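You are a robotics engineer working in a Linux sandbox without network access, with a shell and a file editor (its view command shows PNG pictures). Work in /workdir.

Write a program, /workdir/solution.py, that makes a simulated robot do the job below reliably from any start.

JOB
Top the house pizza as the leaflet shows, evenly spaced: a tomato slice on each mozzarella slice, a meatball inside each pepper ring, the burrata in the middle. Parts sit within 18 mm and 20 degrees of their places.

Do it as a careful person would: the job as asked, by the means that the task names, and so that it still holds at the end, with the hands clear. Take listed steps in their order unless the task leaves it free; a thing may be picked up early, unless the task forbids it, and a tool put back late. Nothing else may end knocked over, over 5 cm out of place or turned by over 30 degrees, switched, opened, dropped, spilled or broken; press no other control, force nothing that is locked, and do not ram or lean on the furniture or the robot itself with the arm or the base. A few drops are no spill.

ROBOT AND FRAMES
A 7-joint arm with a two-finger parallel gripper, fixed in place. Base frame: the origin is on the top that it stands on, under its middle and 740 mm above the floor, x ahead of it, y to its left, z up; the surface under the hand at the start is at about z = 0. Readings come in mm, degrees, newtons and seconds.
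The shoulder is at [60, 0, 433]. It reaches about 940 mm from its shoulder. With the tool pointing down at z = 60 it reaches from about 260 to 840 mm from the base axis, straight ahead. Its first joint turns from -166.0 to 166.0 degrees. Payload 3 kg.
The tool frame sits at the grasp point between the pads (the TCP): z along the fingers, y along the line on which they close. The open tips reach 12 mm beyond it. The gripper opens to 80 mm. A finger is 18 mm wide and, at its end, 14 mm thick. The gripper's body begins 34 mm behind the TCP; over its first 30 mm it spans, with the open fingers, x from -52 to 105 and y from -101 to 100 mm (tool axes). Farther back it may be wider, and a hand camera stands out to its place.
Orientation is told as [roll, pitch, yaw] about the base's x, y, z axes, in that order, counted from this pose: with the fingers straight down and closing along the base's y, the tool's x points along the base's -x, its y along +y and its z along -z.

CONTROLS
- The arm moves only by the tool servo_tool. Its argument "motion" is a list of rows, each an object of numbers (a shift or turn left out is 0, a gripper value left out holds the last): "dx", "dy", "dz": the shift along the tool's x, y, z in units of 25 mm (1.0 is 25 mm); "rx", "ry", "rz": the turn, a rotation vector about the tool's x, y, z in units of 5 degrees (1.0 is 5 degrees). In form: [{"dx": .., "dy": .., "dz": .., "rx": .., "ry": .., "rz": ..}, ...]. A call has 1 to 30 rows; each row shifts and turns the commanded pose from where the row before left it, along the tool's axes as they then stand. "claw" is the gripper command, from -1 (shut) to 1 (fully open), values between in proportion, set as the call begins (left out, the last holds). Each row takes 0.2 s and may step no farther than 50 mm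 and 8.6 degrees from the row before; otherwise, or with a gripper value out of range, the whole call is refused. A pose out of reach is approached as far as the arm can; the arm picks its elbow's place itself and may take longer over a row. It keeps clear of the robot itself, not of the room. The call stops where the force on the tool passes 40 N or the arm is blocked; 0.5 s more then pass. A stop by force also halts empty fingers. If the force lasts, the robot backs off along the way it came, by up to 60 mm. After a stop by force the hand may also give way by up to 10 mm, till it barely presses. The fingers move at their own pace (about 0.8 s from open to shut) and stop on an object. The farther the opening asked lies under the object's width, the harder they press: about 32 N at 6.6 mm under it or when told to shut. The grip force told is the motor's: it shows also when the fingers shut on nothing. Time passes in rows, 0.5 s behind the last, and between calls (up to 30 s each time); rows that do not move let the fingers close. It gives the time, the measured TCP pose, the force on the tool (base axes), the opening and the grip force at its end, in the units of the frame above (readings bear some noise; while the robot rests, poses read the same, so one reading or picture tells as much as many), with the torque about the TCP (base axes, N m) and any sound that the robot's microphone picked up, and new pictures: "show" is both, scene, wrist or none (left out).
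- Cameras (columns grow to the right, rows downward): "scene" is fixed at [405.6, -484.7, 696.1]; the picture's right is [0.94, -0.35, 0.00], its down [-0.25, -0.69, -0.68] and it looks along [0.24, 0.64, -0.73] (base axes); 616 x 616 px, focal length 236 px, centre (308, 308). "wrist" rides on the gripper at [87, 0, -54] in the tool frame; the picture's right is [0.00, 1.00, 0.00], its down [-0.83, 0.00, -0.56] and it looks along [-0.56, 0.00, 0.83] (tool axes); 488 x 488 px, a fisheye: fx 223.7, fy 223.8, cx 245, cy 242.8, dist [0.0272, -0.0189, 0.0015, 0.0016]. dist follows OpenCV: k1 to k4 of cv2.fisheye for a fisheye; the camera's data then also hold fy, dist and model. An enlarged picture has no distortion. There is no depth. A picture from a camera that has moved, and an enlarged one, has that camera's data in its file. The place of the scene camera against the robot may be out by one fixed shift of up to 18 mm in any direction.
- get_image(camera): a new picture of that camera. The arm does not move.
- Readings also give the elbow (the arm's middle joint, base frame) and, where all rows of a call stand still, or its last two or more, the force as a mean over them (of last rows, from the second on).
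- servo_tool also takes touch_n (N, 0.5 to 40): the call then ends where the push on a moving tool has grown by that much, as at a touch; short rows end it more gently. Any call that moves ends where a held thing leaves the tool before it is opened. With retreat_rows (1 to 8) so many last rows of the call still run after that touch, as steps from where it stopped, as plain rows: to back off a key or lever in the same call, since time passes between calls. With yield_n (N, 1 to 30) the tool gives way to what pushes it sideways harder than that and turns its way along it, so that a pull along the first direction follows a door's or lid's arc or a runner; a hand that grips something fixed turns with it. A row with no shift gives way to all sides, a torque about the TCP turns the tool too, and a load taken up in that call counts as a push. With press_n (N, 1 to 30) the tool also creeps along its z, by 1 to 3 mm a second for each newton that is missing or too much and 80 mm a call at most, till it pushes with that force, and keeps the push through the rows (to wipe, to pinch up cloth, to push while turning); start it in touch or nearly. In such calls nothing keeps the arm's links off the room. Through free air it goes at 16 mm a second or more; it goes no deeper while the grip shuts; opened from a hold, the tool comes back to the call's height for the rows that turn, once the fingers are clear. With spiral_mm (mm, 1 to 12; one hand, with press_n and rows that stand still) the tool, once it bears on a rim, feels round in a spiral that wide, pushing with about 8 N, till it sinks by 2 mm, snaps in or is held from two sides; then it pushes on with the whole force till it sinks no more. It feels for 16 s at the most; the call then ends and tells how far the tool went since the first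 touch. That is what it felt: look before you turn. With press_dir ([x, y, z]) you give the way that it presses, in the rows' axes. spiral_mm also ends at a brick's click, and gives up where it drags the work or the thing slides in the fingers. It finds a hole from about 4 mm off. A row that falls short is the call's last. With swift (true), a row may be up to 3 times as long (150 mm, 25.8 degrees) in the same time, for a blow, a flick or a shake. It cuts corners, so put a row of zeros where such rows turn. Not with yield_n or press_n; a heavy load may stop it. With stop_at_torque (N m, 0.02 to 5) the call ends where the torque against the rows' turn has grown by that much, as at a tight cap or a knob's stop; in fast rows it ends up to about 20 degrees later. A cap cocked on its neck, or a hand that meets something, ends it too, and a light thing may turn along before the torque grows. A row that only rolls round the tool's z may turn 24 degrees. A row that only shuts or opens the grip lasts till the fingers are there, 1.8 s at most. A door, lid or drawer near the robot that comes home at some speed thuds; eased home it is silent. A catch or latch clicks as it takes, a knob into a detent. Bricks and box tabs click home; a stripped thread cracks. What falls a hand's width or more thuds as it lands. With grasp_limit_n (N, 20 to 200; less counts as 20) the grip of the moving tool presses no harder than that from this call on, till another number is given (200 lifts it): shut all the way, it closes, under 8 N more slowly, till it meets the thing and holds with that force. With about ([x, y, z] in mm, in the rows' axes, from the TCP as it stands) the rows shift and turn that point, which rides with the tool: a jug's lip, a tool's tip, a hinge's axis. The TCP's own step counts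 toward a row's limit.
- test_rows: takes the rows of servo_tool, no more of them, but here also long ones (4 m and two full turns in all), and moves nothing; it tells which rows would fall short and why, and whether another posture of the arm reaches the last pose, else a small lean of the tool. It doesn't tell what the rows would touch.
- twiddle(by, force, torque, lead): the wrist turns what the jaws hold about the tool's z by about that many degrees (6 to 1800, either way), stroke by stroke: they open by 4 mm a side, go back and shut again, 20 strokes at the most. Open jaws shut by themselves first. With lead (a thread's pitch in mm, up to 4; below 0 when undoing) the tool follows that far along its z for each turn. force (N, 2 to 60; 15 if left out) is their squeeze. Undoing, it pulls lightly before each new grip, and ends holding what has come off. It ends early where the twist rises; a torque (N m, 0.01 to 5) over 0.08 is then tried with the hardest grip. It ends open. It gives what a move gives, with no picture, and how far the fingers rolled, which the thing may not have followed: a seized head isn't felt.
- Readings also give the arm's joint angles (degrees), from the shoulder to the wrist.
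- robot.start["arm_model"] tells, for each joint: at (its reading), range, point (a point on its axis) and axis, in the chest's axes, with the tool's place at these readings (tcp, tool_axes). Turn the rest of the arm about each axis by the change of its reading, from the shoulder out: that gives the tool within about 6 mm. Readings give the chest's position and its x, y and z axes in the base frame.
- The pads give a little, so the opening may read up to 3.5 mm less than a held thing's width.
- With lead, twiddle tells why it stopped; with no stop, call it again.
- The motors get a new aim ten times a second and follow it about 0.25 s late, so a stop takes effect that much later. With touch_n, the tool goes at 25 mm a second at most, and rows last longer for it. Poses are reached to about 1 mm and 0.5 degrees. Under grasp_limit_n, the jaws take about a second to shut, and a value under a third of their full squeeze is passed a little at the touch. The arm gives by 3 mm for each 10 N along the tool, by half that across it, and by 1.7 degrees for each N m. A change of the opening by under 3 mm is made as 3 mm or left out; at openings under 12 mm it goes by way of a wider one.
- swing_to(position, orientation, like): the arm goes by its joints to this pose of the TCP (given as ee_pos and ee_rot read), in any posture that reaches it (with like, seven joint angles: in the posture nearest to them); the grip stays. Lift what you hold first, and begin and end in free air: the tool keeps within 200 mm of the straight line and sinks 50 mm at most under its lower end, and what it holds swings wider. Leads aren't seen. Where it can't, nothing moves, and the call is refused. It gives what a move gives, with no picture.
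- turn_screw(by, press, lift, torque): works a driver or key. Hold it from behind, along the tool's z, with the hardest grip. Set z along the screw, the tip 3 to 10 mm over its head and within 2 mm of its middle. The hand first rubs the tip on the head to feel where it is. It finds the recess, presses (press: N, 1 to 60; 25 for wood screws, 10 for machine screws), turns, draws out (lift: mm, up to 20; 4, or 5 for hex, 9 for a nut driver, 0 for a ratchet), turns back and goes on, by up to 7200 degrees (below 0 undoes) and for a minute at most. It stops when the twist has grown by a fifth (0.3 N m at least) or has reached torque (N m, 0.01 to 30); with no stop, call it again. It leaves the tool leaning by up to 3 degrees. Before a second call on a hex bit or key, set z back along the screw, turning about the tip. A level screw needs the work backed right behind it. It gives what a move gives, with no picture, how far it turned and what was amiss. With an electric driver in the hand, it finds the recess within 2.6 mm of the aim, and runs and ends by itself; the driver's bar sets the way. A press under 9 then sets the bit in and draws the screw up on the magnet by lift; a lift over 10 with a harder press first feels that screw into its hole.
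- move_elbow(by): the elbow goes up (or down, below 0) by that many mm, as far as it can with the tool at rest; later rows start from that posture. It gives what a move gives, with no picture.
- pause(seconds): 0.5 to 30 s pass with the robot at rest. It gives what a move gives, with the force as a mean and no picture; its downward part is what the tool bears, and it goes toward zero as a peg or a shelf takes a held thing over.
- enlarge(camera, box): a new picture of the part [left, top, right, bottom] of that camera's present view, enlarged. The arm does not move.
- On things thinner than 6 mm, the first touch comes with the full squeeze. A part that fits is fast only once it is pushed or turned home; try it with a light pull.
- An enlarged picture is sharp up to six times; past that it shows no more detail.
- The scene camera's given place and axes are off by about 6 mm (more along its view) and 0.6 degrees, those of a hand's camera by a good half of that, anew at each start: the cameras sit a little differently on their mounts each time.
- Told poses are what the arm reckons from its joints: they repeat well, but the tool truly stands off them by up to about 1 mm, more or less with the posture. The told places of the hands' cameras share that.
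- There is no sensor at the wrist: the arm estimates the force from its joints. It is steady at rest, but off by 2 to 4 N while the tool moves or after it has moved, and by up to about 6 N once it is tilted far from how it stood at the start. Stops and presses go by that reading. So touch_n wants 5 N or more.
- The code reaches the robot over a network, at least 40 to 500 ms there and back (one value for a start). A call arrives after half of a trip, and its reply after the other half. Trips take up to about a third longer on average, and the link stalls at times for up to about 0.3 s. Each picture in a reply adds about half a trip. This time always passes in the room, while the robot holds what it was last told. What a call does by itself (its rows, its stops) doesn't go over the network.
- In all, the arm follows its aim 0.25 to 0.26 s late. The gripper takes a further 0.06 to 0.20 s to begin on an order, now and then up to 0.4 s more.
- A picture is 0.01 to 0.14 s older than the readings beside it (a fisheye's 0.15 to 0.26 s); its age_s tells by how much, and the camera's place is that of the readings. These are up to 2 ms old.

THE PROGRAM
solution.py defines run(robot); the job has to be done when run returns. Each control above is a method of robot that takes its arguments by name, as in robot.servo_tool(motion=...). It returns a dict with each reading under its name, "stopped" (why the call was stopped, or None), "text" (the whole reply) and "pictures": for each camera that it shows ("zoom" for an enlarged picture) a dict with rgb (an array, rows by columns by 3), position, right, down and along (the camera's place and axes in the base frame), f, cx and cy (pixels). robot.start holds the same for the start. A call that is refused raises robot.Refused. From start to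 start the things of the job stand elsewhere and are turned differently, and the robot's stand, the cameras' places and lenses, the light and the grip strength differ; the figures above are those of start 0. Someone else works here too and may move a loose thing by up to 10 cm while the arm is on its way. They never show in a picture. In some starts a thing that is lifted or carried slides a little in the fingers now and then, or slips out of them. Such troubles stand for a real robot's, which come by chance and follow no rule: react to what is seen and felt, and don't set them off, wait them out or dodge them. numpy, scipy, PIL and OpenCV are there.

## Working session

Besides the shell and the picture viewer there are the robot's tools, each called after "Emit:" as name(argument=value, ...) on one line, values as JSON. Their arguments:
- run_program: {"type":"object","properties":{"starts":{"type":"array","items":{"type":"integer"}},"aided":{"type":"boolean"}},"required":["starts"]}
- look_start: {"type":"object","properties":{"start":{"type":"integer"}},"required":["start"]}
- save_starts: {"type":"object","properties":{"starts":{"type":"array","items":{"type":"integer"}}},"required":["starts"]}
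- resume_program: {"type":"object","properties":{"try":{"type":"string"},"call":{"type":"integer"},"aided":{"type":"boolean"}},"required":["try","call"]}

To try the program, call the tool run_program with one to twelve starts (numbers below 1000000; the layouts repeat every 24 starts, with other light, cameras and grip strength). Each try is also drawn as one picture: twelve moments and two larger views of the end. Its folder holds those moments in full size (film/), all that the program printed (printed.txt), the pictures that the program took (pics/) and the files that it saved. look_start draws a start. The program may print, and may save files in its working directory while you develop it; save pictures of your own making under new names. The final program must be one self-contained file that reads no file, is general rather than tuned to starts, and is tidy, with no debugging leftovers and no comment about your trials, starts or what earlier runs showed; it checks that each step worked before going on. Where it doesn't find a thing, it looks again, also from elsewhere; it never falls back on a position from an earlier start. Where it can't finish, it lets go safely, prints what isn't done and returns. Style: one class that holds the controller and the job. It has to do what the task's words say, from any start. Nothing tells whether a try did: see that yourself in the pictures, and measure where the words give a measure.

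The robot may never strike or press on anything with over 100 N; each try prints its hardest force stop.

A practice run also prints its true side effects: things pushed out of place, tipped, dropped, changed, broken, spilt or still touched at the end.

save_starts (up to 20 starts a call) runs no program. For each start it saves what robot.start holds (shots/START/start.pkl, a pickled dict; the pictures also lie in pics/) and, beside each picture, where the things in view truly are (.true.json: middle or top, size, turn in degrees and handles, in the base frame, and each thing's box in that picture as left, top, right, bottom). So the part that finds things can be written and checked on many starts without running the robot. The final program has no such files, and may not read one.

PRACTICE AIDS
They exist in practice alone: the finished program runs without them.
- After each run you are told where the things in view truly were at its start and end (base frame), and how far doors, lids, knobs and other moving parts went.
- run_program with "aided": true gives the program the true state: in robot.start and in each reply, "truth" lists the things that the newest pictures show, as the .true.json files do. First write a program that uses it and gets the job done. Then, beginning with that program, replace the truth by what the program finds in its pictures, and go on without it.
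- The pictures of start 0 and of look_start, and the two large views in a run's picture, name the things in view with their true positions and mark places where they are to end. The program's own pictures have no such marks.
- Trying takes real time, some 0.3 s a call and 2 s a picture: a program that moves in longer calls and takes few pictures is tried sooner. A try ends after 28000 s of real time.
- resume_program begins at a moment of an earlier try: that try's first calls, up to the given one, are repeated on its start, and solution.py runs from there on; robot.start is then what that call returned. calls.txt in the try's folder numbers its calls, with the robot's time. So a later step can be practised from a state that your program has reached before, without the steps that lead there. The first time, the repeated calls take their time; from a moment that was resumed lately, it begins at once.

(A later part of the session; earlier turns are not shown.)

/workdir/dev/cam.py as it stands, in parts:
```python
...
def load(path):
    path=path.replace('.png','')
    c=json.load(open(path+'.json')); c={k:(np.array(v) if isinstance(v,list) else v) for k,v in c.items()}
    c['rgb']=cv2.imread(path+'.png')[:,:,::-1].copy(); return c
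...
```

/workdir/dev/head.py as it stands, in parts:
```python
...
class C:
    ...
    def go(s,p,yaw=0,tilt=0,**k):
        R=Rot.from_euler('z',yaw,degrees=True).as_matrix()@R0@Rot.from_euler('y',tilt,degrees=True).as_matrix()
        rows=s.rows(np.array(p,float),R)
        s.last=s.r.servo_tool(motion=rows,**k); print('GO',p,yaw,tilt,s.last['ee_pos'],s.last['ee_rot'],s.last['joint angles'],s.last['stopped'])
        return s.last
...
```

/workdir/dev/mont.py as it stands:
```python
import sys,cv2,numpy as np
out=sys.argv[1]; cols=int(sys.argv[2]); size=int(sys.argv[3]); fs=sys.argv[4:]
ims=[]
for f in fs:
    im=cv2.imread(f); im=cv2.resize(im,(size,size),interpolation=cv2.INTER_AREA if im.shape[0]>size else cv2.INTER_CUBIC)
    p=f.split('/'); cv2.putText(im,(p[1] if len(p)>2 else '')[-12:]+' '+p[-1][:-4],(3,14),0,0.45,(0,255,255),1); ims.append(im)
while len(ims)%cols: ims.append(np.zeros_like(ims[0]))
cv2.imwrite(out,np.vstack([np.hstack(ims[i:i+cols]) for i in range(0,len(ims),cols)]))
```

View /workdir/dev/leaflet.png

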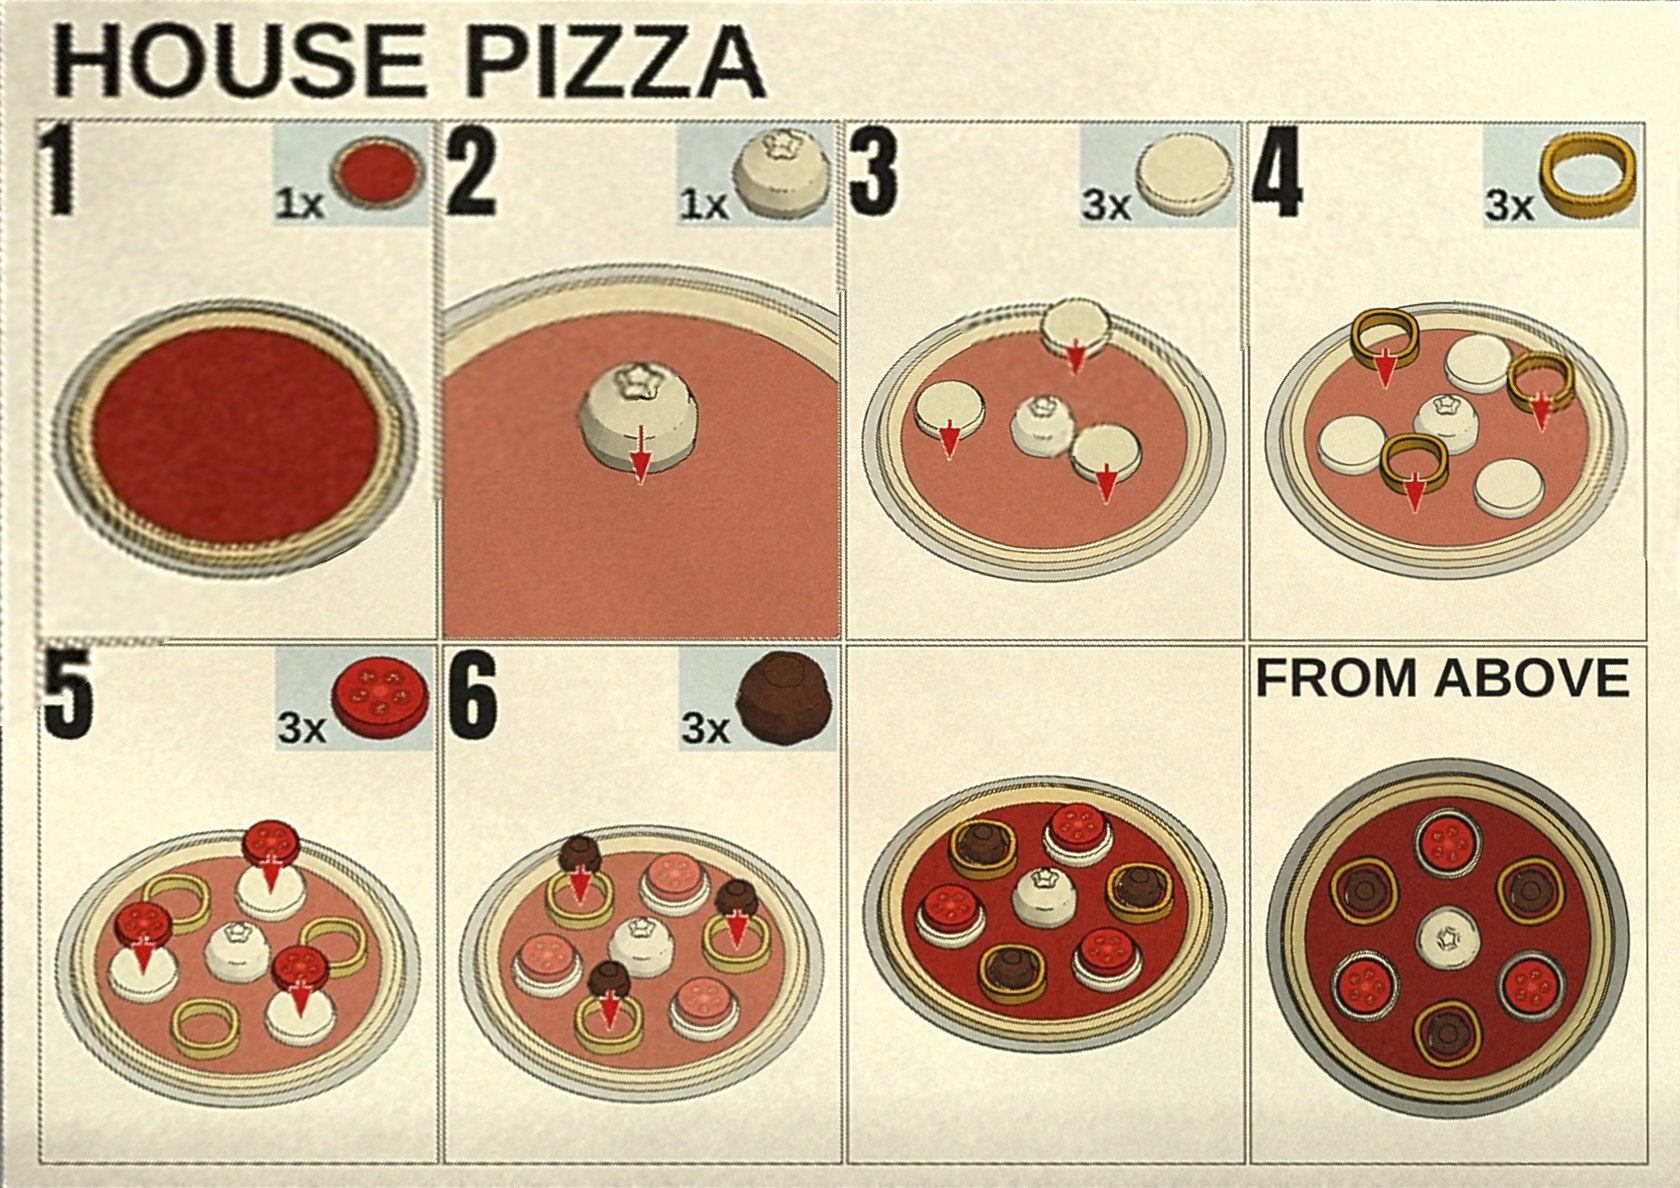

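```bash
cd /workdir; ls runs/014_start69/pics | head -50; python3 dev/mont.py dev/m.png 3 488 shots/1/pics/000_wrist.png shots/4/pics/000_wrist.png shots/10/pics/000_wrist.png shots/1/pics/000_scene.png shots/4/pics/000_scene.png shots/10/pics/000_scene.png; cat shots/1/pics/000_scene.true.json | head -c 1500
```

```text
000_scene.json
000_scene.png
000_wrist.json
000_wrist.png
002_wrist.json
002_wrist.png
003_wrist.json
003_wrist.png
117_zoom.json
117_zoom.png
118_wrist.json
118_wrist.png
224_zoom.json
224_zoom.png
225_wrist.json
225_wrist.png
333_zoom.json
333_zoom.png
334_wrist.json
334_wrist.png
435_zoom.json
435_zoom.png
436_wrist.json
436_wrist.png
536_zoom.json
536_zoom.png
537_wrist.json
537_wrist.png
637_zoom.json
637_zoom.png
{"time_s": 0.0, "things": [{"name": "mozzarella slice", "centre": [468.0, 425.0, 6.0], "size": [54.0, 54.0, 12.0], "yaw": 170.0, "tilt": 0, "foot_top_z": [0.0, 12.0], "box": [245, 431, 276, 465]}, {"name": "mozzarella slice", "centre": [267.0, 255.0, 18.0], "size": [54.0, 54.0, 12.0], "yaw": 170.0, "tilt": 0, "foot_top_z": [12.0, 24.0], "box": [207, 304, 234, 329]}, {"name": "mozzarella slice", "centre": [179.0, 256.0, 18.0], "size": [54.0, 54.0, 12.0], "yaw": 129.0, "tilt": 0, "foot_top_z": [12.0, 24.0], "box": [226, 271, 250, 294]}, {"name": "vine tomato slice", "centre": [355.0, 171.0, 17.0], "size": [44.0, 44.0, 10.0], "yaw": -41.0, "tilt": 0, "foot_top_z": [12.0, 22.0], "box": [152, 333, 175, 354]}, {"name": "vine tomato slice", "centre": [267.0, 169.0, 17.0], "size": [44.0, 44.0, 10.0], "yaw": 17.0, "tilt": 0, "foot_top_z": [12.0, 22.0], "box": [173, 296, 195, 315]}, {"name": "vine tomato slice", "centre": [173.0, 134.0, 17.0], "size": [44.0, 44.0, 10.0], "yaw": 98.0, "tilt": 0, "foot_top_z": [12.0, 22.0], "box": [180, 257, 200, 274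]}, {"name": "yellow pepper ring", "centre": [355.0, 647.0, 19.0], "size": [53.0, 50.0, 13.0], "yaw": -133.0, "tilt": 0, "foot_top_z": [12.0, 25.0], "box": [381, 407, 413, 441]}, {"name": "yellow pepper ring", "centre": [267.0, 646.0, 19.0], "size": [53.0, 50.0, 13.0], "yaw": -50.0, "tilt": 0, "foot_top_z": [12.0, 25.0], "box": [390, 361, 420, 391]}, {"name": "yellow pepper ring", "centre": [179.0, 648.0, 19.0], "size": [53.0, 50.0, 13.0], "y
```

View /workdir/dev/m.png

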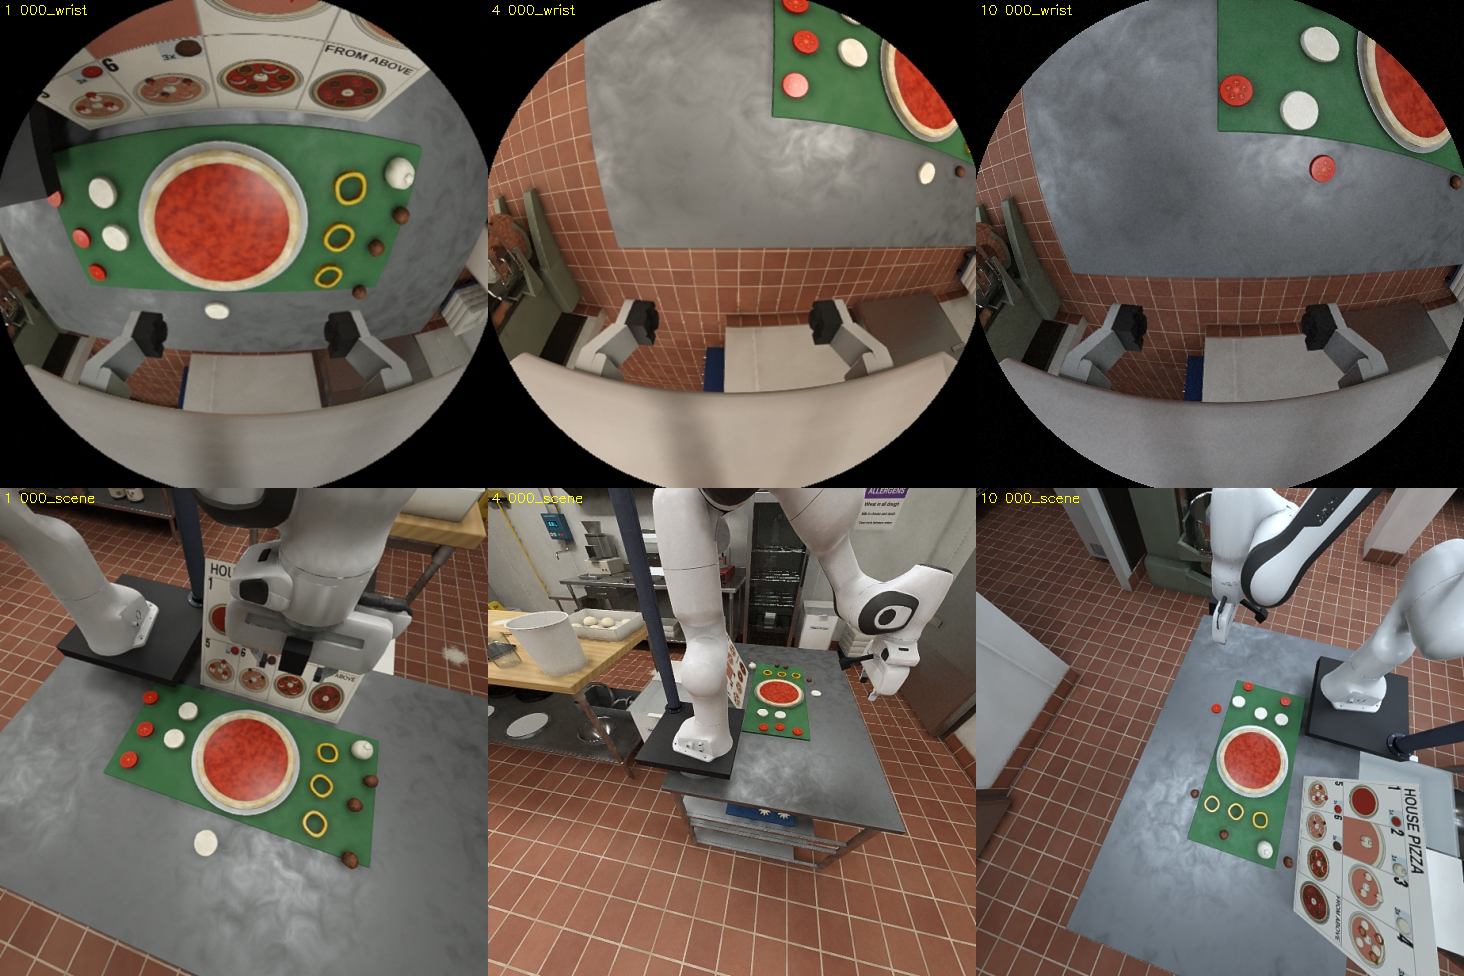

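```bash
cd /workdir; df -h . | tail -1; cat > dev/truths.py <<'E'
import json,glob,numpy as np
NAME={"mozzarella slice":"mozzarella","vine tomato slice":"tomato","yellow pepper ring":"ring","beef meatball":"meatball","burrata":"burrata"}
def layout(s):
    T={}
    for k in range(s%24,200,24):
        for f in glob.glob(f'shots/{k}/pics/000_*.true.json'):
            for t in json.load(open(f))['things']:
                if 'centre' in t: T[(t['name'],tuple(np.round(np.array(t['centre'])/6)))]=t
    out=[]
    for t in T.values():
        if not any(o['name']==t['name'] and np.linalg.norm(np.subtract(o['centre'],t['centre']))<15 for o in out): out.append(t)
    return out
E
python3 - <<'E'
import sys; sys.path.insert(0,'dev')
from truths import *
rows=[]
for s in range(24):
    L=layout(s); b=[t for t in L if t['name']=='topping board'][0]; p=[t for t in L if t['name']=='sauced pizza'][0]
    lf=[t for t in L if 'leaflet' in t['name']]
    a=np.radians(b['yaw']); u=np.array([np.cos(a),np.sin(a)]); v=np.array([-u[1],u[0]])
    print(s,'n',sum(t['name'] in NAME for t in L),'pizza',p['centre'][:2],'r',int(np.hypot(p['centre'][0]-60,p['centre'][1])),'byaw',b['yaw'],'leaf',[(t['centre'][:2],t['yaw']) for t in lf], [t['name'] for t in L if t['name'] not in NAME and t['name'] not in('topping board','sauced pizza','house pizza leaflet')])
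    for t in L:
        if t['name'] in NAME:
            o=np.array(t['centre'][:2])-b['centre'][:2]; e=np.abs([o@u,o@v])-[330,155]
            d=np.linalg.norm(np.maximum(e,0))+min(e.max(),0)
            if -12<d<32 or t['tilt']: rows.append((NAME[t['name']],round(d,1),s,t['tilt'],t['centre'][2],t['foot_top_z'],e.round()))
for r in sorted(rows,key=lambda r:r[:2]): print(*r)
E
```

```text
/dev/vda        252G  1.6G   80G   2% /
0 n 13 pizza [305.0, 400.0] r 469 byaw 90.0 leaf [([110.0, 384.0], 103.0)] []
1 n 13 pizza [255.0, 450.0] r 490 byaw 90.0 leaf [([-20.0, 456.0], 90.0)] []
2 n 13 pizza [428.0, 279.0] r 461 byaw 45.0 leaf [([202.0, 453.0], 44.0)] []
3 n 13 pizza [498.0, 209.0] r 485 byaw 45.0 leaf [([306.0, 405.0], 44.0)] []
4 n 13 pizza [305.0, 500.0] r 556 byaw 90.0 leaf [([17.0, 496.0], 92.0)] []Traceback (most recent call last):
  File "<stdin>", line 5, in <module>
IndexError: list index out of range
```

```bash
cd /workdir; python3 - <<'E'
import sys; sys.path.insert(0,'dev')
from truths import *
rows=[]
for s in range(24):
    L=layout(s); b=[t for t in L if t['name']=='topping board']; p=[t for t in L if t['name']=='sauced pizza']
    if not b or not p: print(s,'no board/pizza',len(b),len(p)); continue
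    b=b[0]; p=p[0]
    lf=[t for t in L if 'leaflet' in t['name']]
    a=np.radians(b['yaw']); u=np.array([np.cos(a),np.sin(a)]); v=np.array([-u[1],u[0]])
    print(s,'n',sum(t['name'] in NAME for t in L),'pizza',p['centre'][:2],'r',int(np.hypot(p['centre'][0]-60,p['centre'][1])),'byaw',b['yaw'],'leaf',[(t['centre'][:2],t['yaw']) for t in lf], [t['name'] for t in L if t['name'] not in NAME and t['name'] not in('topping board','sauced pizza','house pizza leaflet')])
    for t in L:
        if t['name'] in NAME:
            o=np.array(t['centre'][:2])-b['centre'][:2]; e=np.abs([o@u,o@v])-[330,155]
            d=np.linalg.norm(np.maximum(e,0))+min(e.max(),0)
            if -6<d<t['size'][0]/2+6 or t['tilt']: rows.append((NAME[t['name']],round(d,1),s,t['tilt'],t['centre'][2],t['foot_top_z'],e.round()))
for r in sorted(rows,key=lambda r:r[:2]): print(*r)
E
```

```text
0 n 13 pizza [305.0, 400.0] r 469 byaw 90.0 leaf [([110.0, 384.0], 103.0)] []
1 n 13 pizza [255.0, 450.0] r 490 byaw 90.0 leaf [([-20.0, 456.0], 90.0)] []
2 n 13 pizza [428.0, 279.0] r 461 byaw 45.0 leaf [([202.0, 453.0], 44.0)] []
3 n 13 pizza [498.0, 209.0] r 485 byaw 45.0 leaf [([306.0, 405.0], 44.0)] []
4 n 13 pizza [305.0, 500.0] r 556 byaw 90.0 leaf [([17.0, 496.0], 92.0)] []
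5 no board/pizza 0 0
6 n 13 pizza [305.0, 400.0] r 469 byaw 90.0 leaf [([22.0, 448.0], 89.0)] []
7 n 13 pizza [255.0, 450.0] r 490 byaw 90.0 leaf [([-40.0, 435.0], 92.0)] []
8 no board/pizza 0 0
9 no board/pizza 0 0
10 n 13 pizza [305.0, 350.0] r 427 byaw 90.0 leaf [] []
11 n 13 pizza [255.0, 450.0] r 490 byaw 90.0 leaf [] []
12 n 13 pizza [255.0, 400.0] r 445 byaw 90.0 leaf [([-30.0, 437.0], 93.0)] []
13 n 13 pizza [255.0, 500.0] r 536 byaw 90.0 leaf [([-25.0, 433.0], 91.0)] []
14 n 13 pizza [562.0, 216.0] r 546 byaw -135.0 leaf [([792.0, 30.0], -134.0)] []
15 n 13 pizza [255.0, 500.0] r 536 byaw 90.0 leaf [([-22.0, 529.0], 91.0)] []
16 n 13 pizza [498.0, 209.0] r 485 byaw 45.0 leaf [] []
17 n 13 pizza [305.0, 450.0] r 512 byaw 90.0 leaf [([22.0, 448.0], 90.0)] []
18 n 13 pizza [305.0, 400.0] r 469 byaw 90.0 leaf [] []
19 n 13 pizza [255.0, 500.0] r 536 byaw 90.0 leaf [] []
20 n 13 pizza [305.0, 450.0] r 512 byaw 90.0 leaf [] []
21 no board/pizza 0 0
22 no board/pizza 0 0
23 n 13 pizza [428.0, 279.0] r 461 byaw 45.0 leaf [([201.0, 464.0], 47.0)] []
burrata -3.0 3 0 34.0 [12.0, 55.0] [-56.  -3.]
burrata -3.0 17 0 34.0 [12.0, 55.0] [-18.  -3.]
burrata 17.0 20 37 27.0 [-9.0, 62.0] [-46.  17.]
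burrata 18.9 14 28 26.0 [-7.0, 59.0] [-25.  19.]
burrata 24.0 4 14 25.0 [-4.0, 53.0] [-62.  24.]
meatball -3.0 1 0 26.0 [12.0, 39.0] [-50.  -3.]
meatball 16.8 16 0 14.0 [0.0, 27.0] [-38.  17.]
meatball 17.5 23 0 14.0 [0.0, 27.0] [-53.  18.]
meatball 20.0 11 0 14.0 [0.0, 27.0] [-46.  20.]
meatball 21.0 10 0 14.0 [0.0, 27.0] [-147.   21.]
meatball 36.0 10 104 15.0 [-10.0, 40.0] [-35.  36.]
mozzarella 4.8 23 27 16.0 [-6.0, 39.0] [-143.    5.]
mozzarella 5.0 17 27 16.0 [-5.0, 38.0] [-127.    5.]
mozzarella 20.0 6 16 13.0 [-4.0, 29.0] [-116.   20.]
mozzarella 22.0 20 15 12.0 [-3.0, 28.0] [-138.   22.]
mozzarella 27.0 7 0 6.0 [0.0, 12.0] [-147.   27.]
tomato -4.0 17 0 17.0 [12.0, 22.0] [-35.  -4.]
tomato -3.0 0 0 17.0 [12.0, 22.0] [-82.  -3.]
tomato 19.0 18 18 11.0 [-2.0, 24.0] [-56.  19.]
```

```bash
cd /workdir; cat > dev/p_head.py <<'E'
"""Tops the house pizza in the leaflet's order: burrata, mozzarella, rings, tomatoes, meatballs.

Lengths are in mm and angles in degrees, in the robot's base frame. A pose is the array
(x, y, z, yaw, lean): the tool points down, turned by yaw, and leans about its closing axis
so that the hand camera rises.
"""
from collections import namedtuple
from types import SimpleNamespace

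import cv2
import numpy as np
from scipy import ndimage, optimize
from scipy.spatial.transform import Rotation

# radius, height: the topping's size; tips: how high over its foot the fingertips take it;
# grip: the opening that holds it without harm; ball: it is rounded, not a slice.
Kind = namedtuple("Kind", "radius height tips grip ball")
KINDS = {
    "burrata": Kind(25.0, 43.0, 11.0, 44.0, True),
    "mozzarella": Kind(27.0, 12.0, 2.0, 49.5, False),
    "ring": Kind(26.0, 13.0, 2.5, 46.0, False),
    "tomato": Kind(22.0, 10.0, 1.8, 39.5, False),
    "meatball": Kind(16.0, 27.0, 9.0, 26.5, True),
}

# The leaflet's steps: the topping, and its places' bearings from the plan's top (None: the middle).
STEPS = {"burrata": (None,), "mozzarella": (0, 120, 240), "ring": (60, 180, 300),
         "tomato": (0, 120, 240), "meatball": (60, 180, 300)}
BENEATH = {"tomato": "mozzarella", "meatball": "ring"}
PLAN_RADIUS, PLACE_TOLERANCE, STACK_TOLERANCE = 72.0, 9.0, 9.0

BOARD_HALF, BOARD_TOP = np.array([330.0, 155.0]), 12.0
PAN_RADIUS, SAUCE_RADIUS, SAUCE_TOP, CRUST_TOP = 137.0, 107.0, 23.0, 29.0
SHEET_WIDTH, SHEET_LENGTH, SHEET_SLOPE, STAND_DEPTH = 420.0, 297.0, 63.0, 193.0

# The robot: its mounting plate, its arm in the plane of the elbow, and its hand.
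PLATE_LOW, PLATE_HIGH = np.array([-220.0, -128.0, 60.0]), np.array([150.0, 222.0, 100.0])
SHOULDER = np.array([60.0, 0.0, 433.0])
UPPER_ARM, FOREARM, WRIST_BACK, WRIST_ASIDE = 326.6, 392.8, 207.0, 88.0
WRIST_SPAN, YAW_SPAN = (238.0, 712.0), (-100.0, 192.0)
TIP, HALF_PAD, CAMERA = 12.0, 9.0, np.array([87.0, 0.0, -54.0])
TOOL_DOWN, UP = np.diag([-1.0, 1.0, -1.0]), np.array([0.0, 0.0, 1.0])
HOVER, SURVEY_HEIGHT = 85.0, 390.0
MOST_MOVES, MOST_SETBACKS = 90, 30


class Setback(Exception):
    """A step did not work out, and the job looks again before it goes on."""


class PizzaTopper:
    """The controller and the job."""

    def __init__(self, robot):
        self.robot = robot
        self.reading = robot.start
        self.board = None
        self.pizza = None
        self.leaflet = None
        self.plan_top = 0.0
        self.things = []
        self.held = None
        self.failed_poses = []
        self.mount_error = np.zeros(6)
        self.shell = self.hand_shell()
E
cat > dev/p_motion.py <<'E'

    # ---------------------------------------------------------------- geometry

    @staticmethod
    def heading(angle):
        """The level unit vector of a bearing."""
        angle = np.radians(angle)
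        return np.stack([np.cos(angle), np.sin(angle), np.zeros_like(angle)], -1)

    @staticmethod
    def wrap(angle, period=360.0):
        return (angle + period / 2) % period - period / 2

    @staticmethod
    def unit(vectors):
        return vectors / np.maximum(np.linalg.norm(vectors, axis=-1, keepdims=True), 1e-9)

    @staticmethod
    def apart(points, other):
        """The level distance between points."""
        return np.hypot(points[..., 0] - other[..., 0], points[..., 1] - other[..., 1])

    @staticmethod
    def bearing(points, origin=SHOULDER):
        return np.degrees(np.arctan2(points[..., 1] - origin[1], points[..., 0] - origin[0]))

    @staticmethod
    def combinations(*choices):
        """One array for each list of choices, which together run through all combinations."""
        return [grid.ravel().astype(float) for grid in np.meshgrid(*choices, indexing="ij")]

    @staticmethod
    def axes(poses):
        """The tool's axes (as columns) at one pose or at many."""
        return Rotation.from_euler("ZY", poses[..., -2:], degrees=True).as_matrix() @ TOOL_DOWN

    def tool_frame(self):
        turn = Rotation.from_euler("xyz", self.reading["ee_rot"], degrees=True)
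        return np.array(self.reading["ee_pos"], float), turn.as_matrix() @ TOOL_DOWN

    def wrist_yaw(self, yaw, position):
        """The same yaw, counted within the last joint's range at that position."""
        middle = self.bearing(position) + np.mean(YAW_SPAN)
        return middle + self.wrap(yaw - middle)

    def pose(self):
        position, axes = self.tool_frame()
        yaw = np.degrees(np.arctan2(-axes[0, 1], axes[1, 1]))
        return np.r_[position, self.wrist_yaw(yaw, position), np.degrees(np.arcsin(axes[2, 0]))]

    def poses_for(self, targets, in_tool, yaws, leans):
        """The poses that bring a point of the tool frame to the targets."""
        positions = targets - self.axes(np.c_[yaws, leans]) @ in_tool
        return np.c_[positions, self.wrist_yaw(yaws, positions), leans]

    def backed_off(self, poses, distance):
        """The poses drawn back along the fingers."""
        drawn = poses.copy()
        drawn[..., :3] -= self.axes(poses)[..., 2] * distance
        return drawn

    @staticmethod
    def box_distance(*excesses):
        """The signed distance to a box, from how far each coordinate exceeds it."""
        outside = np.sqrt(sum(np.maximum(excess, 0) ** 2 for excess in excesses))
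        return outside + np.minimum(np.max(excesses, axis=0), 0)

    def off_board(self, points):
        """How far points lie outside the board's outline (below 0 inside)."""
        offset = points - self.board.centre
        return self.box_distance(*(np.abs(offset @ self.heading(self.board.yaw + turn)) - half
                                   for turn, half in zip((0, 90), BOARD_HALF)))

    def cylinder_distance(self, points, middle, radius, top):
        return self.box_distance(self.apart(points, middle) - radius, points[..., 2] - top)

    def plate_distance(self, points):
        """The distance to the robot's own plate and foot."""
        excess = np.moveaxis(np.maximum(PLATE_LOW - points, points - PLATE_HIGH), -1, 0)
        return np.minimum(self.box_distance(*excess), self.cylinder_distance(points, SHOULDER, 85, 500))

    def leaflet_distance(self, points):
        """The distance to the wedge that the sheet and its stand fill."""
        if self.leaflet is None:
            return np.full(points.shape[:-1], 1e3)
        along, back, up = np.moveaxis((points - self.leaflet.foot) @ self.leaflet.axes, -1, 0)
        run, rise, _ = self.heading(SHEET_SLOPE)
        side = np.max([up * run - back * rise, -back, up - SHEET_LENGTH * rise, back - STAND_DEPTH], axis=0)
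        return self.box_distance(side, np.abs(along) - SHEET_WIDTH / 2)

    def outline(self, kind, up=UP):
        """Points on the surface of a topping, from its middle."""
        size = KINDS[kind]
        if size.ball:
            level, angle = self.combinations(np.sin(np.radians(range(-75, 76, 15))), range(0, 360, 15))
            radius = size.radius * np.sqrt(1 - level ** 2)
            height = np.clip(level * size.radius, -size.height / 2, size.height / 2)
        else:
            height, angle = self.combinations((-size.height / 2, size.height / 2), range(0, 360, 10))
            radius = np.full(len(angle), size.radius)
        points = radius[:, None] * self.heading(angle) + height[:, None] * UP
        return Rotation.from_rotvec(np.cross(UP, up)).apply(points)

    def resting(self, kind, point):
        """The height of a topping's middle where it lies, and its own up direction."""
        size = KINDS[kind]
        if self.pizza is not None and self.apart(point, self.pizza) < PAN_RADIUS:
            floor = SAUCE_TOP
            for other in self.things:
                if kind == "tomato" and other.kind == "mozzarella" and self.apart(point, other.centre) < 25:
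                    floor = SAUCE_TOP + KINDS[other.kind].height
            return floor + size.height / 2, UP
        outside = self.off_board(point)
        if not 0 < outside < size.radius - 1.5:
            return BOARD_TOP * (outside <= 0) + size.height / 2, UP
        downhill = self.unit(np.r_[self.off_board(point + np.eye(3)[:2]) - outside, 0])
        tilt = np.arctan2(BOARD_TOP, outside + size.radius - 4)
        height = size.radius * np.sin(tilt) + size.height / 2 * np.cos(tilt) - 0.5
        return height, UP * np.cos(tilt) + downhill * np.sin(tilt)

    # ---------------------------------------------------------------- clearance

    @staticmethod
    def box_points(xs, ys, zs, spacing):
        """Points on the faces of a box."""
        lines = [np.linspace(a, b, int(np.ceil((b - a) / spacing)) + 1) for a, b in (xs, ys, zs)]
        grid = np.stack(np.meshgrid(*lines, indexing="ij"), -1)
        outer = np.ones(grid.shape[:3], bool)
        outer[1:-1, 1:-1, 1:-1] = False
        return grid[outer]

    def hand_shell(self):
        """Points on the hand's body, rear block, camera and flange, in the tool frame."""
        body = self.box_points((-29, 29), (-102, 102), (-116, -35), 21)
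        body[:, 0] *= np.interp(body[:, 2], (-116, -35), (1.0, 0.66))
        block = self.box_points((-52, -29), (-24, 24), (-84, -46), 24)
        camera = [(x, y, z) for y in (-14, 0, 14)
                  for x, z in ((75, -63), (94, -51), (109, -72), (89, -85), (55, -80))]
        flange = self.box_points((-44, 44), (-90, 90), (-170, -116), 45)
        return np.vstack([body, block, camera, flange])

    def hand_points(self, opening):
        """Points on the shell and on the fingers at this opening."""
        finger = np.vstack([self.box_points((-HALF_PAD, HALF_PAD), (0, 14), (-6, TIP), 9),
                            self.box_points((-10, 10), (6, 26), (-34, -22), 20)])
        finger[:, 1] += opening / 2
        return np.vstack([self.shell, finger, finger * [1, -1, 1]])

    def wrist(self, poses):
        """Where the wrist's centre is when the elbow stands upright."""
        pointing = self.axes(poses)[..., 2]
        outward = self.heading(self.bearing(poses))
        outward = self.unit(outward - pointing * np.sum(outward * pointing, -1, keepdims=True))
        return poses[..., :3] - WRIST_BACK * pointing - WRIST_ASIDE * outward

    def arm_gap(self, poses):
        """How far the poses lie within the arm's range, with the forearm off the leaflet."""
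        wrist = self.wrist(poses)
        span = np.linalg.norm(wrist - SHOULDER, axis=-1, keepdims=True)
        line = (wrist - SHOULDER) / span
        along = (UPPER_ARM ** 2 - FOREARM ** 2 + span ** 2) / (2 * span)
        aside = np.sqrt(np.maximum(UPPER_ARM ** 2 - along ** 2, 0))
        elbow = SHOULDER + along * line + aside * self.unit(UP - line * line[:, 2:])
        forearm = np.linspace(wrist, elbow, 6)
        yaw = poses[:, 3] - self.bearing(poses)
        margin = np.min([span[:, 0] - WRIST_SPAN[0], WRIST_SPAN[1] - span[:, 0],
                         yaw - YAW_SPAN[0], YAW_SPAN[1] - yaw], axis=0)
        return np.minimum(3 * margin, self.leaflet_distance(forearm).min(0) - 75)

    def ground_gap(self, points):
        """How far points stay off the table, the board and the pizza."""
        height = points[..., 2]
        gaps = [height]
        if self.board is not None:
            gaps.append(self.box_distance(self.off_board(points) - 1, height - BOARD_TOP))
        if self.pizza is not None:
            radius = self.apart(points, self.pizza)
            gaps.append(self.box_distance(np.maximum(radius - PAN_RADIUS - 1, SAUCE_RADIUS - radius),
                                          height - CRUST_TOP))
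            gaps.append(self.box_distance(radius - PAN_RADIUS, height - SAUCE_TOP))
        return np.min(gaps, axis=0)

    def obstacle_gap(self, points, ignore):
        """How far points stay off the plate, the leaflet and the toppings, beyond a margin."""
        gaps = np.minimum(self.plate_distance(points) - 8, self.leaflet_distance(points) - 10)
        low = points[..., 2] < 100
        near = points[low]
        for thing in self.things:
            if not any(thing is other for other in ignore):
                size = KINDS[thing.kind]
                top = thing.centre[2] + size.height / 2 + size.radius * np.hypot(*thing.up[:2])
                gaps[low] = np.minimum(gaps[low], self.cylinder_distance(near, thing.centre, size.radius, top) - 1)
        return gaps

    def clearance(self, poses, opening, ignore=(), load=np.empty((0, 3))):
        """For each pose, the room that arm, hand and load have (below 0: not enough)."""
        hand = self.hand_points(opening)
        points = poses[:, None, :3] + np.vstack([hand, load]) @ self.axes(poses).transpose(0, 2, 1)
        ground = self.ground_gap(points)
        return np.min([self.obstacle_gap(points, ignore).min(1), self.arm_gap(poses),
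                       20 * (ground[:, :len(hand)].min(1) - 1), 20 * (ground.min(1) + 2)], axis=0)

    def best_pose(self, poses, costs, opening, ignore=(), load=np.empty((0, 3)), approach=(0, 25, HOVER)):
        """The cost and the index of the cheapest pose with room to come and go; (inf, None) if none has."""
        for failed in self.failed_poses:
            costs = costs + 15 * np.all(np.abs(poses - failed) < (12, 12, 12, 25, 8), axis=1)
        order = np.argsort(costs)
        order = order[np.isfinite(costs[order]) & (self.arm_gap(poses[order]) >= 0)]
        best = (np.inf, None)
        for first in range(0, len(order), 50):
            batch = order[first:first + 50]
            if costs[batch[0]] >= best[0]:
                break
            room = np.full(len(batch), np.inf)
            for distance in approach:
                free = room >= 0
                if free.any():
                    drawn = self.backed_off(poses[batch[free]], distance)
                    room[free] = np.minimum(room[free], self.clearance(drawn, opening, ignore, load))
            totals = np.where(room >= 0, costs[batch] + 3 * np.maximum(7 - room, 0), np.inf)
            if totals.min() < best[0]:
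                best = (totals.min(), batch[totals.argmin()])
        return best

    # ---------------------------------------------------------------- moving

    @staticmethod
    def subdivide(waypoints, shift, turn):
        """Poses along a path, at most that shift and that turn apart."""
        poses = [waypoints[0]]
        for start, end in zip(waypoints, waypoints[1:]):
            change = end - start
            count = max(np.linalg.norm(change[:3]) / shift, np.linalg.norm(change[3:]) / turn, 1)
            poses += list(np.linspace(start, end, int(np.ceil(count)) + 1)[1:])
        return np.array(poses)

    def rows_to(self, poses):
        """The servo rows that lead from the measured pose through these poses."""
        position, axes = self.tool_frame()
        rows = []
        for pose in poses:
            target = self.axes(pose)
            shift = axes.T @ (pose[:3] - position) / 25
            turn = Rotation.from_matrix(axes.T @ target).as_rotvec(degrees=True) / 5
            rows.append(dict(zip(("dx", "dy", "dz", "rx", "ry", "rz"), map(float, [*shift, *turn]))))
            position, axes = pose[:3], target
        return rows

    def servo(self, rows, **options):
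        self.reading = self.robot.servo_tool(motion=rows, **options)
        return self.reading["stopped"] or ""

    def wait(self, seconds):
        self.reading = self.robot.pause(seconds=seconds)

    def set_opening(self, opening):
        self.servo([{}], claw=float(np.clip(opening / 40 - 1, -1, 1)))

    def move(self, goal, step=40.0, touch=None):
        """Goes straight to the goal, and tells whether it got there without meeting anything."""
        options = {} if touch is None else {"touch_n": touch}
        for _ in range(8):
            poses = self.subdivide([self.pose(), goal], step, 7.0)[1:]
            stopped = self.servo(self.rows_to(poses[:30]), **options)
            if "left the tool" in stopped:
                self.check_hold()
            elif stopped or len(poses) <= 30:
                break
        return np.linalg.norm(self.pose()[:3] - goal[:3]) < (2.5 if stopped else 5.0)

    def route(self, start, goal):
        """The waypoints of a clear path, as direct and as low as can be."""
        load = np.empty((0, 3)) if self.held is None else self.held.outline

        def room(poses):
            return self.clearance(poses, self.reading["width"], load=load).min()

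        needed = np.clip(room(np.array([start, goal])) - 2, -30, 8)
        detours = [(0, [start, goal])]
        for lift in (0, 40, 100, 200, 300):
            for aside in (0, 70, 150, 250):
                for angle in range(0, 360 if aside else 1, 45):
                    for share in (0.5, 0.0, 1.0):
                        via = np.r_[(start + goal)[:3] / 2 + aside * self.heading(angle) + lift * UP,
                                    start[3:] + share * (goal[3:] - start[3:])]
                        detours.append((aside + 1.5 * lift + 30 * (share != 0.5) + 1, [start, via, goal]))
            raised = [np.r_[end[:2], max(end[2], min(start[2], goal[2]) + lift), end[3:]] for end in (start, goal)]
            detours.append((1.5 * lift + 20, [start, *raised, goal]))
        for _, path in sorted(detours, key=lambda detour: detour[0]):
            if room(self.subdivide(path, 120, 60)) >= needed and room(self.subdivide(path, 15, 7)) >= needed:
                return path[1:]
        self.failed_poses.append(goal)
        raise Setback("there is no clear path")

    def travel(self, goal):
        """Goes to the goal by a clear path."""
        for waypoint in self.route(self.pose(), goal):
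            if not self.move(waypoint, step=40.0 if self.held is None else 28.0):
                self.failed_poses.append(goal)
                raise Setback(f"the arm did not arrive ({self.reading['stopped']})")
        if abs(self.reading["joint angles"][2]) > 25:
            self.reading = self.robot.move_elbow(by=200)

    def lower(self, goal):
        """Goes down along the fingers, ever more gently; gives how far short a touch stopped it."""
        if self.move(self.backed_off(goal, 50), 25.0) and self.move(self.backed_off(goal, 12), 4.0, touch=8):
            self.move(goal, 1.5, touch=6)
        return np.linalg.norm(self.pose()[:3] - goal[:3])

    def withdraw(self):
        """Draws the hand back along its fingers if it is among the toppings."""
        pose = self.pose()
        if pose[2] < HOVER:
            self.move(self.backed_off(pose, min(HOVER, HOVER + 25 - pose[2])), 12.0)
E
cat > dev/p_job.py <<'E'

    # ---------------------------------------------------------------- looking about

    def look_at(self, point, radius=33.0, height=170.0, yaw=None):
        """Looks at a spot from as nearly above as the room and the line of sight allow."""
        yaws, leans, rise, aside, angle = self.combinations(
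            range(0, 360, 20), (0, 20), (0, 70, 160, 250), (0, 0.15, 0.35, 0.55), range(0, 360, 60))
        eyes = point + (height + rise)[:, None] * (UP + aside[:, None] * self.heading(angle))
        poses = self.poses_for(eyes, CAMERA, yaws, leans)
        sight = np.einsum("nij,ni->nj", self.axes(poses), point - eyes)
        ahead = np.degrees(np.arctan2(-sight[:, 0], sight[:, 2]))
        rim = point + radius * self.heading(np.arange(0, 360, 45))
        hidden = 1 - self.in_sight(eyes[:, None], rim).mean(1)
        costs = (60 * aside + 0.08 * rise + 0.4 * leans + 150 * hidden
                 + 0.08 * np.abs(poses[:, 3] - (self.pose()[3] if yaw is None else yaw)))
        costs[(ahead < -12) | (ahead > 34)] = np.inf
        _, index = self.best_pose(poses, costs, 80, approach=(0, -15))
        if index is None:
            raise Setback("there is no place to look from")
        self.travel(poses[index])
        self.look()

    def survey_pose(self, point, yaw):
        """A pose above everything, with the camera as nearly over the point as the arm allows."""
        position = point + CAMERA[0] * self.heading(yaw)
        bearing = self.bearing(position)
        position = SHOULDER + np.clip(self.apart(position, SHOULDER), 380, 680) * self.heading(bearing)
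        yaw = np.clip(self.wrist_yaw(yaw, position), bearing + YAW_SPAN[0] + 10, bearing + YAW_SPAN[1] - 10)
        return np.r_[position[:2], SURVEY_HEIGHT, yaw, 0]

    def survey(self):
        """Finds the board, the pizza, the leaflet and the toppings from high above."""
        self.withdraw()
        pose = self.pose()
        if self.leaflet is None:
            self.move(np.r_[pose[:2], max(pose[2], SURVEY_HEIGHT), pose[3:]])
        self.find_board()
        poses = [self.survey_pose(self.board.centre + ahead * self.heading(self.board.yaw + turn), self.board.yaw + turn)
                 for turn, ahead in ((0, 120), (90, -40), (180, 120), (270, -40))]
        poses.sort(key=lambda view: view[3])
        if abs(poses[-1][3] - self.pose()[3]) < abs(poses[0][3] - self.pose()[3]):
            poses.reverse()
        views = []
        for pose in poses:
            self.travel(pose)
            views.append(self.take_view())
        self.map_out(views)

    # ---------------------------------------------------------------- the plan

    def plan_point(self, angle):
        return self.pizza if angle is None else self.pizza + PLAN_RADIUS * self.heading(self.plan_top + angle)

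    def nearest(self, kind, point, within):
        near = [thing for thing in self.things if thing.kind == kind and self.apart(thing.centre, point) < within]
        return min(near, key=lambda thing: self.apart(thing.centre, point), default=None)

    def places(self, kind):
        """The leaflet's places for a topping, each with what lies beneath it and what fills it."""
        places = []
        for angle in STEPS[kind]:
            point = self.plan_point(angle)
            beneath = self.nearest(BENEATH.get(kind), point, PLACE_TOLERANCE)
            if beneath is None:
                thing = None if kind in BENEATH else self.nearest(kind, point, PLACE_TOLERANCE)
            else:
                thing = self.nearest(kind, beneath.centre, STACK_TOLERANCE)
                if thing is not None and self.apart(thing.centre, point) > PLACE_TOLERANCE + 5:
                    thing = None
                point = beneath.centre
            places.append(SimpleNamespace(point=point, beneath=beneath, thing=thing))
        return places

    def open_places(self, kind):
        return [place for place in self.places(kind) if place.thing is None]

    def loose_things(self):
        placed = [place.thing for kind in STEPS for place in self.places(kind)]
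        return [thing for thing in self.things if not any(thing is other for other in placed)]

    def spare_places(self, near):
        """Free spots on the board where a topping can be put down and taken again from above."""
        along, across = self.combinations(np.arange(-290, 291, 20), np.arange(-120, 121, 20))
        points = (self.board.centre + along[:, None] * self.heading(self.board.yaw)
                  + across[:, None] * self.heading(self.board.yaw + 90))
        room = np.min([self.apart(points, self.pizza) - PAN_RADIUS - 15, self.apart(points, SHOULDER) - 270,
                       760 - self.apart(points, SHOULDER), self.plate_distance(points + 80 * UP) - 50,
                       self.leaflet_distance(points + 40 * UP) - 50]
                      + [self.apart(points, thing.centre) - KINDS[thing.kind].radius for thing in self.things], axis=0)
        order = np.argsort(self.apart(points, near) - 10 * np.minimum(room, 55))
        return [SimpleNamespace(point=points[index], beneath=None) for index in order[:40:3] if room[index] > 34]

    # ---------------------------------------------------------------- taking and putting

    def carried(self, thing, pose):
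        """How a thing sits in the hand once it is gripped at this pose."""
        axes = self.axes(pose)
        offset = (thing.centre - pose[:3]) @ axes * [1, 0, 1]
        return SimpleNamespace(kind=thing.kind, offset=offset, up=thing.up @ axes, origin=thing.centre,
                               outline=offset + self.outline(thing.kind, thing.up) @ axes, aside=False)

    def plan_grasp(self, thing, like=None):
        """The cost, the pose and the opening of the best way to take a thing."""
        size = KINDS[thing.kind]
        yaws, leans, shift, lift = self.combinations(
            np.arange(0, 360, 7.5), (0, 8, 15, 21, 25, 28, 32), (0, -3, 3, -6, 6), (0, 1.5, 3, 5))
        axes = self.axes(np.c_[yaws, leans])
        up = thing.up @ axes
        if size.ball:
            targets = thing.centre - axes[..., 2] * (TIP + size.tips - size.height / 2)
        else:
            reach = TIP * np.abs(up[:, 2]) + HALF_PAD * np.abs(up[:, 0])
            targets = thing.centre + thing.up * (reach + size.tips - size.height / 2)[:, None]
        targets = targets + shift[:, None] * self.heading(yaws) + lift[:, None] * UP
        poses = self.poses_for(targets, np.zeros(3), yaws, leans)
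        askew = np.degrees(np.arctan2(up[:, 0], -up[:, 2]))
        costs = (0.3 * leans + 0.7 * np.abs(askew) + 0.5 * np.maximum(-askew, 0) + 150 * np.abs(up[:, 1])
                 + 0.35 * shift ** 2 + 3 * lift + 0.02 * np.abs(poses[:, 3] - self.bearing(poses) - 30))
        if like is not None:
            costs += 0.2 * np.abs(poses[:, 3:] - like[3:]).sum(1)
        best = (np.inf, None, None)
        for gap, extra in ((7.0, 0), (4.5, 12)):
            opening = 2 * (size.radius + gap)
            if best[0] > costs.min() + extra:
                cost, index = self.best_pose(poses, costs + extra, opening, ignore=self.stack(thing))
                if cost < best[0]:
                    best = (cost, poses[index], opening)
        return best

    def stack(self, thing):
        """A thing together with what it lies on."""
        return [thing] + [other for other in self.things if thing.kind == "tomato" and other.kind == "mozzarella"
                          and self.apart(thing.centre, other.centre) < 25]

    def plan_release(self, places, like=None):
        """The pose at which to let go of the held thing on one of the places; None if none has room."""
        held, size = self.held, KINDS[self.held.kind]
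        level = np.degrees(np.arctan2(held.up[0], -held.up[2]))
        yaws, tilt, shift = self.combinations(np.arange(0, 360, 6), (0, -5, 5, -10, 10), (0, -3, 3))
        leans = level + tilt
        axes = self.axes(np.c_[yaws, leans])
        hang = -((held.outline - held.offset) @ axes[:, 2].T).min(0)
        fingers = TIP * np.abs(axes[:, 2, 2]) + HALF_PAD * np.abs(axes[:, 2, 0])
        best = (np.inf, None)
        for place in places:
            floor = top = SAUCE_TOP if self.apart(place.point, self.pizza) < PAN_RADIUS else BOARD_TOP
            if place.beneath is not None:
                top += KINDS[place.beneath.kind].height
                floor = floor if place.beneath.kind == "ring" else top
            targets = np.r_[place.point[:2], floor + 0.5] + hang[:, None] * UP + shift[:, None] * self.heading(yaws)
            poses = self.poses_for(targets, held.offset, yaws, leans)
            poses[:, 2] = np.maximum(poses[:, 2], top + 1.5 + fingers)
            costs = (1.2 * np.abs(tilt) + 0.2 * np.abs(leans) + 3 * np.abs(shift)
                     + 0.03 * np.abs(poses[:, 3] - self.pose()[3]) + 0.01 * self.apart(place.point, held.origin))
            if like is not None:
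                costs += 0.2 * np.abs(poses - like).sum(1)
            cost, index = self.best_pose(poses, costs, self.release_opening(), [place.beneath], held.outline)
            if cost < best[0]:
                best = (cost, poses[index])
        return best[1]

    def release_opening(self):
        return 2 * KINDS[self.held.kind].radius + 7

    def expect(self, thing):
        if not any(thing is other for other in self.things):
            raise Setback(f"the {thing.kind} is not where it was")

    def pick(self, thing):
        """Takes a thing, looking at it from above and once more just before the hand goes down."""
        _, grasp, _ = self.plan_grasp(thing)
        self.look_at(thing.centre, KINDS[thing.kind].radius + 6, yaw=None if grasp is None else grasp[3])
        for final in (False, True):
            self.expect(thing)
            _, grasp, opening = self.plan_grasp(thing, like=grasp)
            if grasp is None:
                raise Setback(f"there is no room to take the {thing.kind}")
            if abs(self.reading["width"] - opening) > 2:
                self.set_opening(opening)
            self.travel(self.backed_off(grasp, HOVER))
            if not final:
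                self.look()
        if self.lower(grasp) > 2.5:
            self.failed_poses.append(grasp)
            raise Setback(f"the fingers met something at the {thing.kind}")
        self.set_opening(KINDS[thing.kind].grip)
        self.wait(2.0)
        self.held = self.carried(thing, self.pose())
        self.things = [other for other in self.things if other is not thing]
        self.move(self.backed_off(grasp, 12), 4.0)
        self.move(self.backed_off(grasp, HOVER), 15.0)
        self.check_hold()

    def put(self):
        """Puts the held thing on one of its places, or on the board if the hand has no room there."""
        kind, release = self.held.kind, None
        for final in (False, True):
            chosen = None if self.held.aside else self.plan_release(self.open_places(kind), like=release)
            release = self.plan_release(self.spare_places(self.held.origin), like=release) if chosen is None else chosen
            if release is None:
                raise Setback(f"there is no room to put the {kind} down")
            self.travel(self.backed_off(release, HOVER))
            if not final:
                self.check_hold()
        if self.lower(release) > 9:
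            self.failed_poses.append(release)
            raise Setback(f"the {kind} met something on its way down")
        centre = self.let_go()
        self.look_at(centre, height=190.0)

    def let_go(self):
        """Opens the hand, draws it back and gives where the held thing should now lie."""
        position, axes = self.tool_frame()
        kind, centre = self.held.kind, position + axes @ self.held.offset
        self.set_opening(self.release_opening())
        self.held = None
        self.things.append(self.new_thing(kind, centre))
        self.move(self.backed_off(self.pose(), 15), 4.0)
        self.withdraw()
        return centre

    # ---------------------------------------------------------------- the job

    def unfinished(self):
        return [kind for kind in STEPS if self.open_places(kind)]

    def advance(self):
        """Makes the next move of the job; gives False once nothing is left to do."""
        if self.held is not None:
            self.put()
            return True
        if not self.unfinished():
            self.look_at(self.pizza + SAUCE_TOP * UP, SAUCE_RADIUS, height=260.0)
            return bool(self.unfinished())
        kind = self.unfinished()[0]
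        loose = self.loose_things()
        strays = [thing for thing in loose if self.apart(thing.centre, self.pizza) < PAN_RADIUS]
        if strays:
            thing = max(strays, key=lambda stray: stray.centre[2] + KINDS[stray.kind].height / 2)
        else:
            stock = [thing for thing in loose if thing.kind == kind]
            if not stock:
                self.survey()
                raise Setback(f"no {kind} was in sight")
            thing = max(stock, key=lambda other: min(self.plan_grasp(other)[0], 100) - 50 * other.tries)
        thing.tries += 1
        self.pick(thing)
        self.held.aside = thing.kind != kind
        return True

    def run(self):
        setbacks = 0
        for _ in range(MOST_MOVES):
            try:
                if self.pizza is None:
                    self.survey()
                elif not self.advance():
                    break
            except (Setback, self.robot.Refused) as setback:
                print(f"Setback: {setback}.")
                setbacks += 1
                if setbacks > MOST_SETBACKS:
                    break
                self.recover()
        self.finish()

    def recover(self):
        try:
            self.withdraw()
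            self.look()
        except (Setback, self.robot.Refused) as setback:
            print(f"Setback: {setback}.")

    def finish(self):
        left = self.unfinished()
        print("Not done: " + ", ".join(left) if left else "The pizza is topped.")
E
cat > dev/p_stub.py <<'E'

    # ---------------------------------------------------------------- seeing (truth stub)

    def in_sight(self, eyes, points):
        line = points + np.linspace(0.02, 1, 25).reshape((-1,) + (1,) * max(eyes.ndim, points.ndim)) * (eyes - points)
        return np.minimum(self.plate_distance(line), self.leaflet_distance(line)).min(0) > 0

    def new_thing(self, kind, centre):
        height, up = self.resting(kind, centre)
        return SimpleNamespace(kind=kind, centre=np.r_[centre[:2], height], up=up, tries=0, sightings=[])

    def take_view(self):
        self.servo([{}], show="wrist")
        return self.reading

    def find_board(self):
        for bearing in (None, 40, 0, 70):
            if bearing is not None:
                self.travel(self.survey_pose(SHOULDER + 420 * self.heading(bearing), bearing))
            view = self.take_view()
            for t in view["truth"]:
                if t["name"] == "topping board":
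                    self.board = SimpleNamespace(centre=np.r_[t["centre"][:2], 0.0], yaw=t["yaw"])
                    return
        raise Setback("no board")

    def map_out(self, views):
        for view in views:
            self.absorb(view)
        if self.leaflet is not None:
            self.plan_top = self.bearing(self.leaflet.foot, self.pizza)

    def look(self):
        self.absorb(self.take_view())

    def absorb(self, view):
        NAME = {"mozzarella slice": "mozzarella", "vine tomato slice": "tomato", "yellow pepper ring": "ring", "beef meatball": "meatball", "burrata": "burrata"}
        for t in view["truth"]:
            if t["name"] == "sauced pizza":
                self.pizza = np.r_[t["centre"][:2], 0.0]
            if "leaflet" in t["name"]:
                back = self.heading(t["yaw"] + 90)
                self.leaflet = SimpleNamespace(foot=np.r_[t["centre"][:2], 0.0] - back * 96.5, axes=np.c_[self.heading(t["yaw"]), back, UP])
        position, axes = self.tool_frame()
        seen = []
        for t in view["truth"]:
            if t["name"] in NAME:
                kind, centre = NAME[t["name"]], np.array(t["centre"], float)
                if self.held is not None and np.linalg.norm(position + axes @ self.held.offset - centre) < 25:
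                    continue
                old = self.nearest(kind, centre, 10)
                new = self.new_thing(kind, centre)
                if old is None:
                    self.things.append(new)
                else:
                    old.centre, old.up = new.centre, new.up
                seen.append(old or new)
        eye = position + axes @ CAMERA
        self.things = [t for t in self.things if any(t is s for s in seen) or self.apart(t.centre, eye) > 100
                       or not self.in_sight(eye, t.centre)]

    def check_hold(self):
        view = self.take_view()
        position, axes = self.tool_frame()
        expected = position + axes @ self.held.offset
        ok = any(np.linalg.norm(np.array(t.get("centre", [0, 0, -999])) - expected) < 16 for t in view["truth"])
        if not ok:
            kind, self.held = self.held.kind, None
            self.set_opening(80)
            self.absorb(view)
            raise Setback(f"the {kind} is not in the hand")
        self.absorb(view)
E
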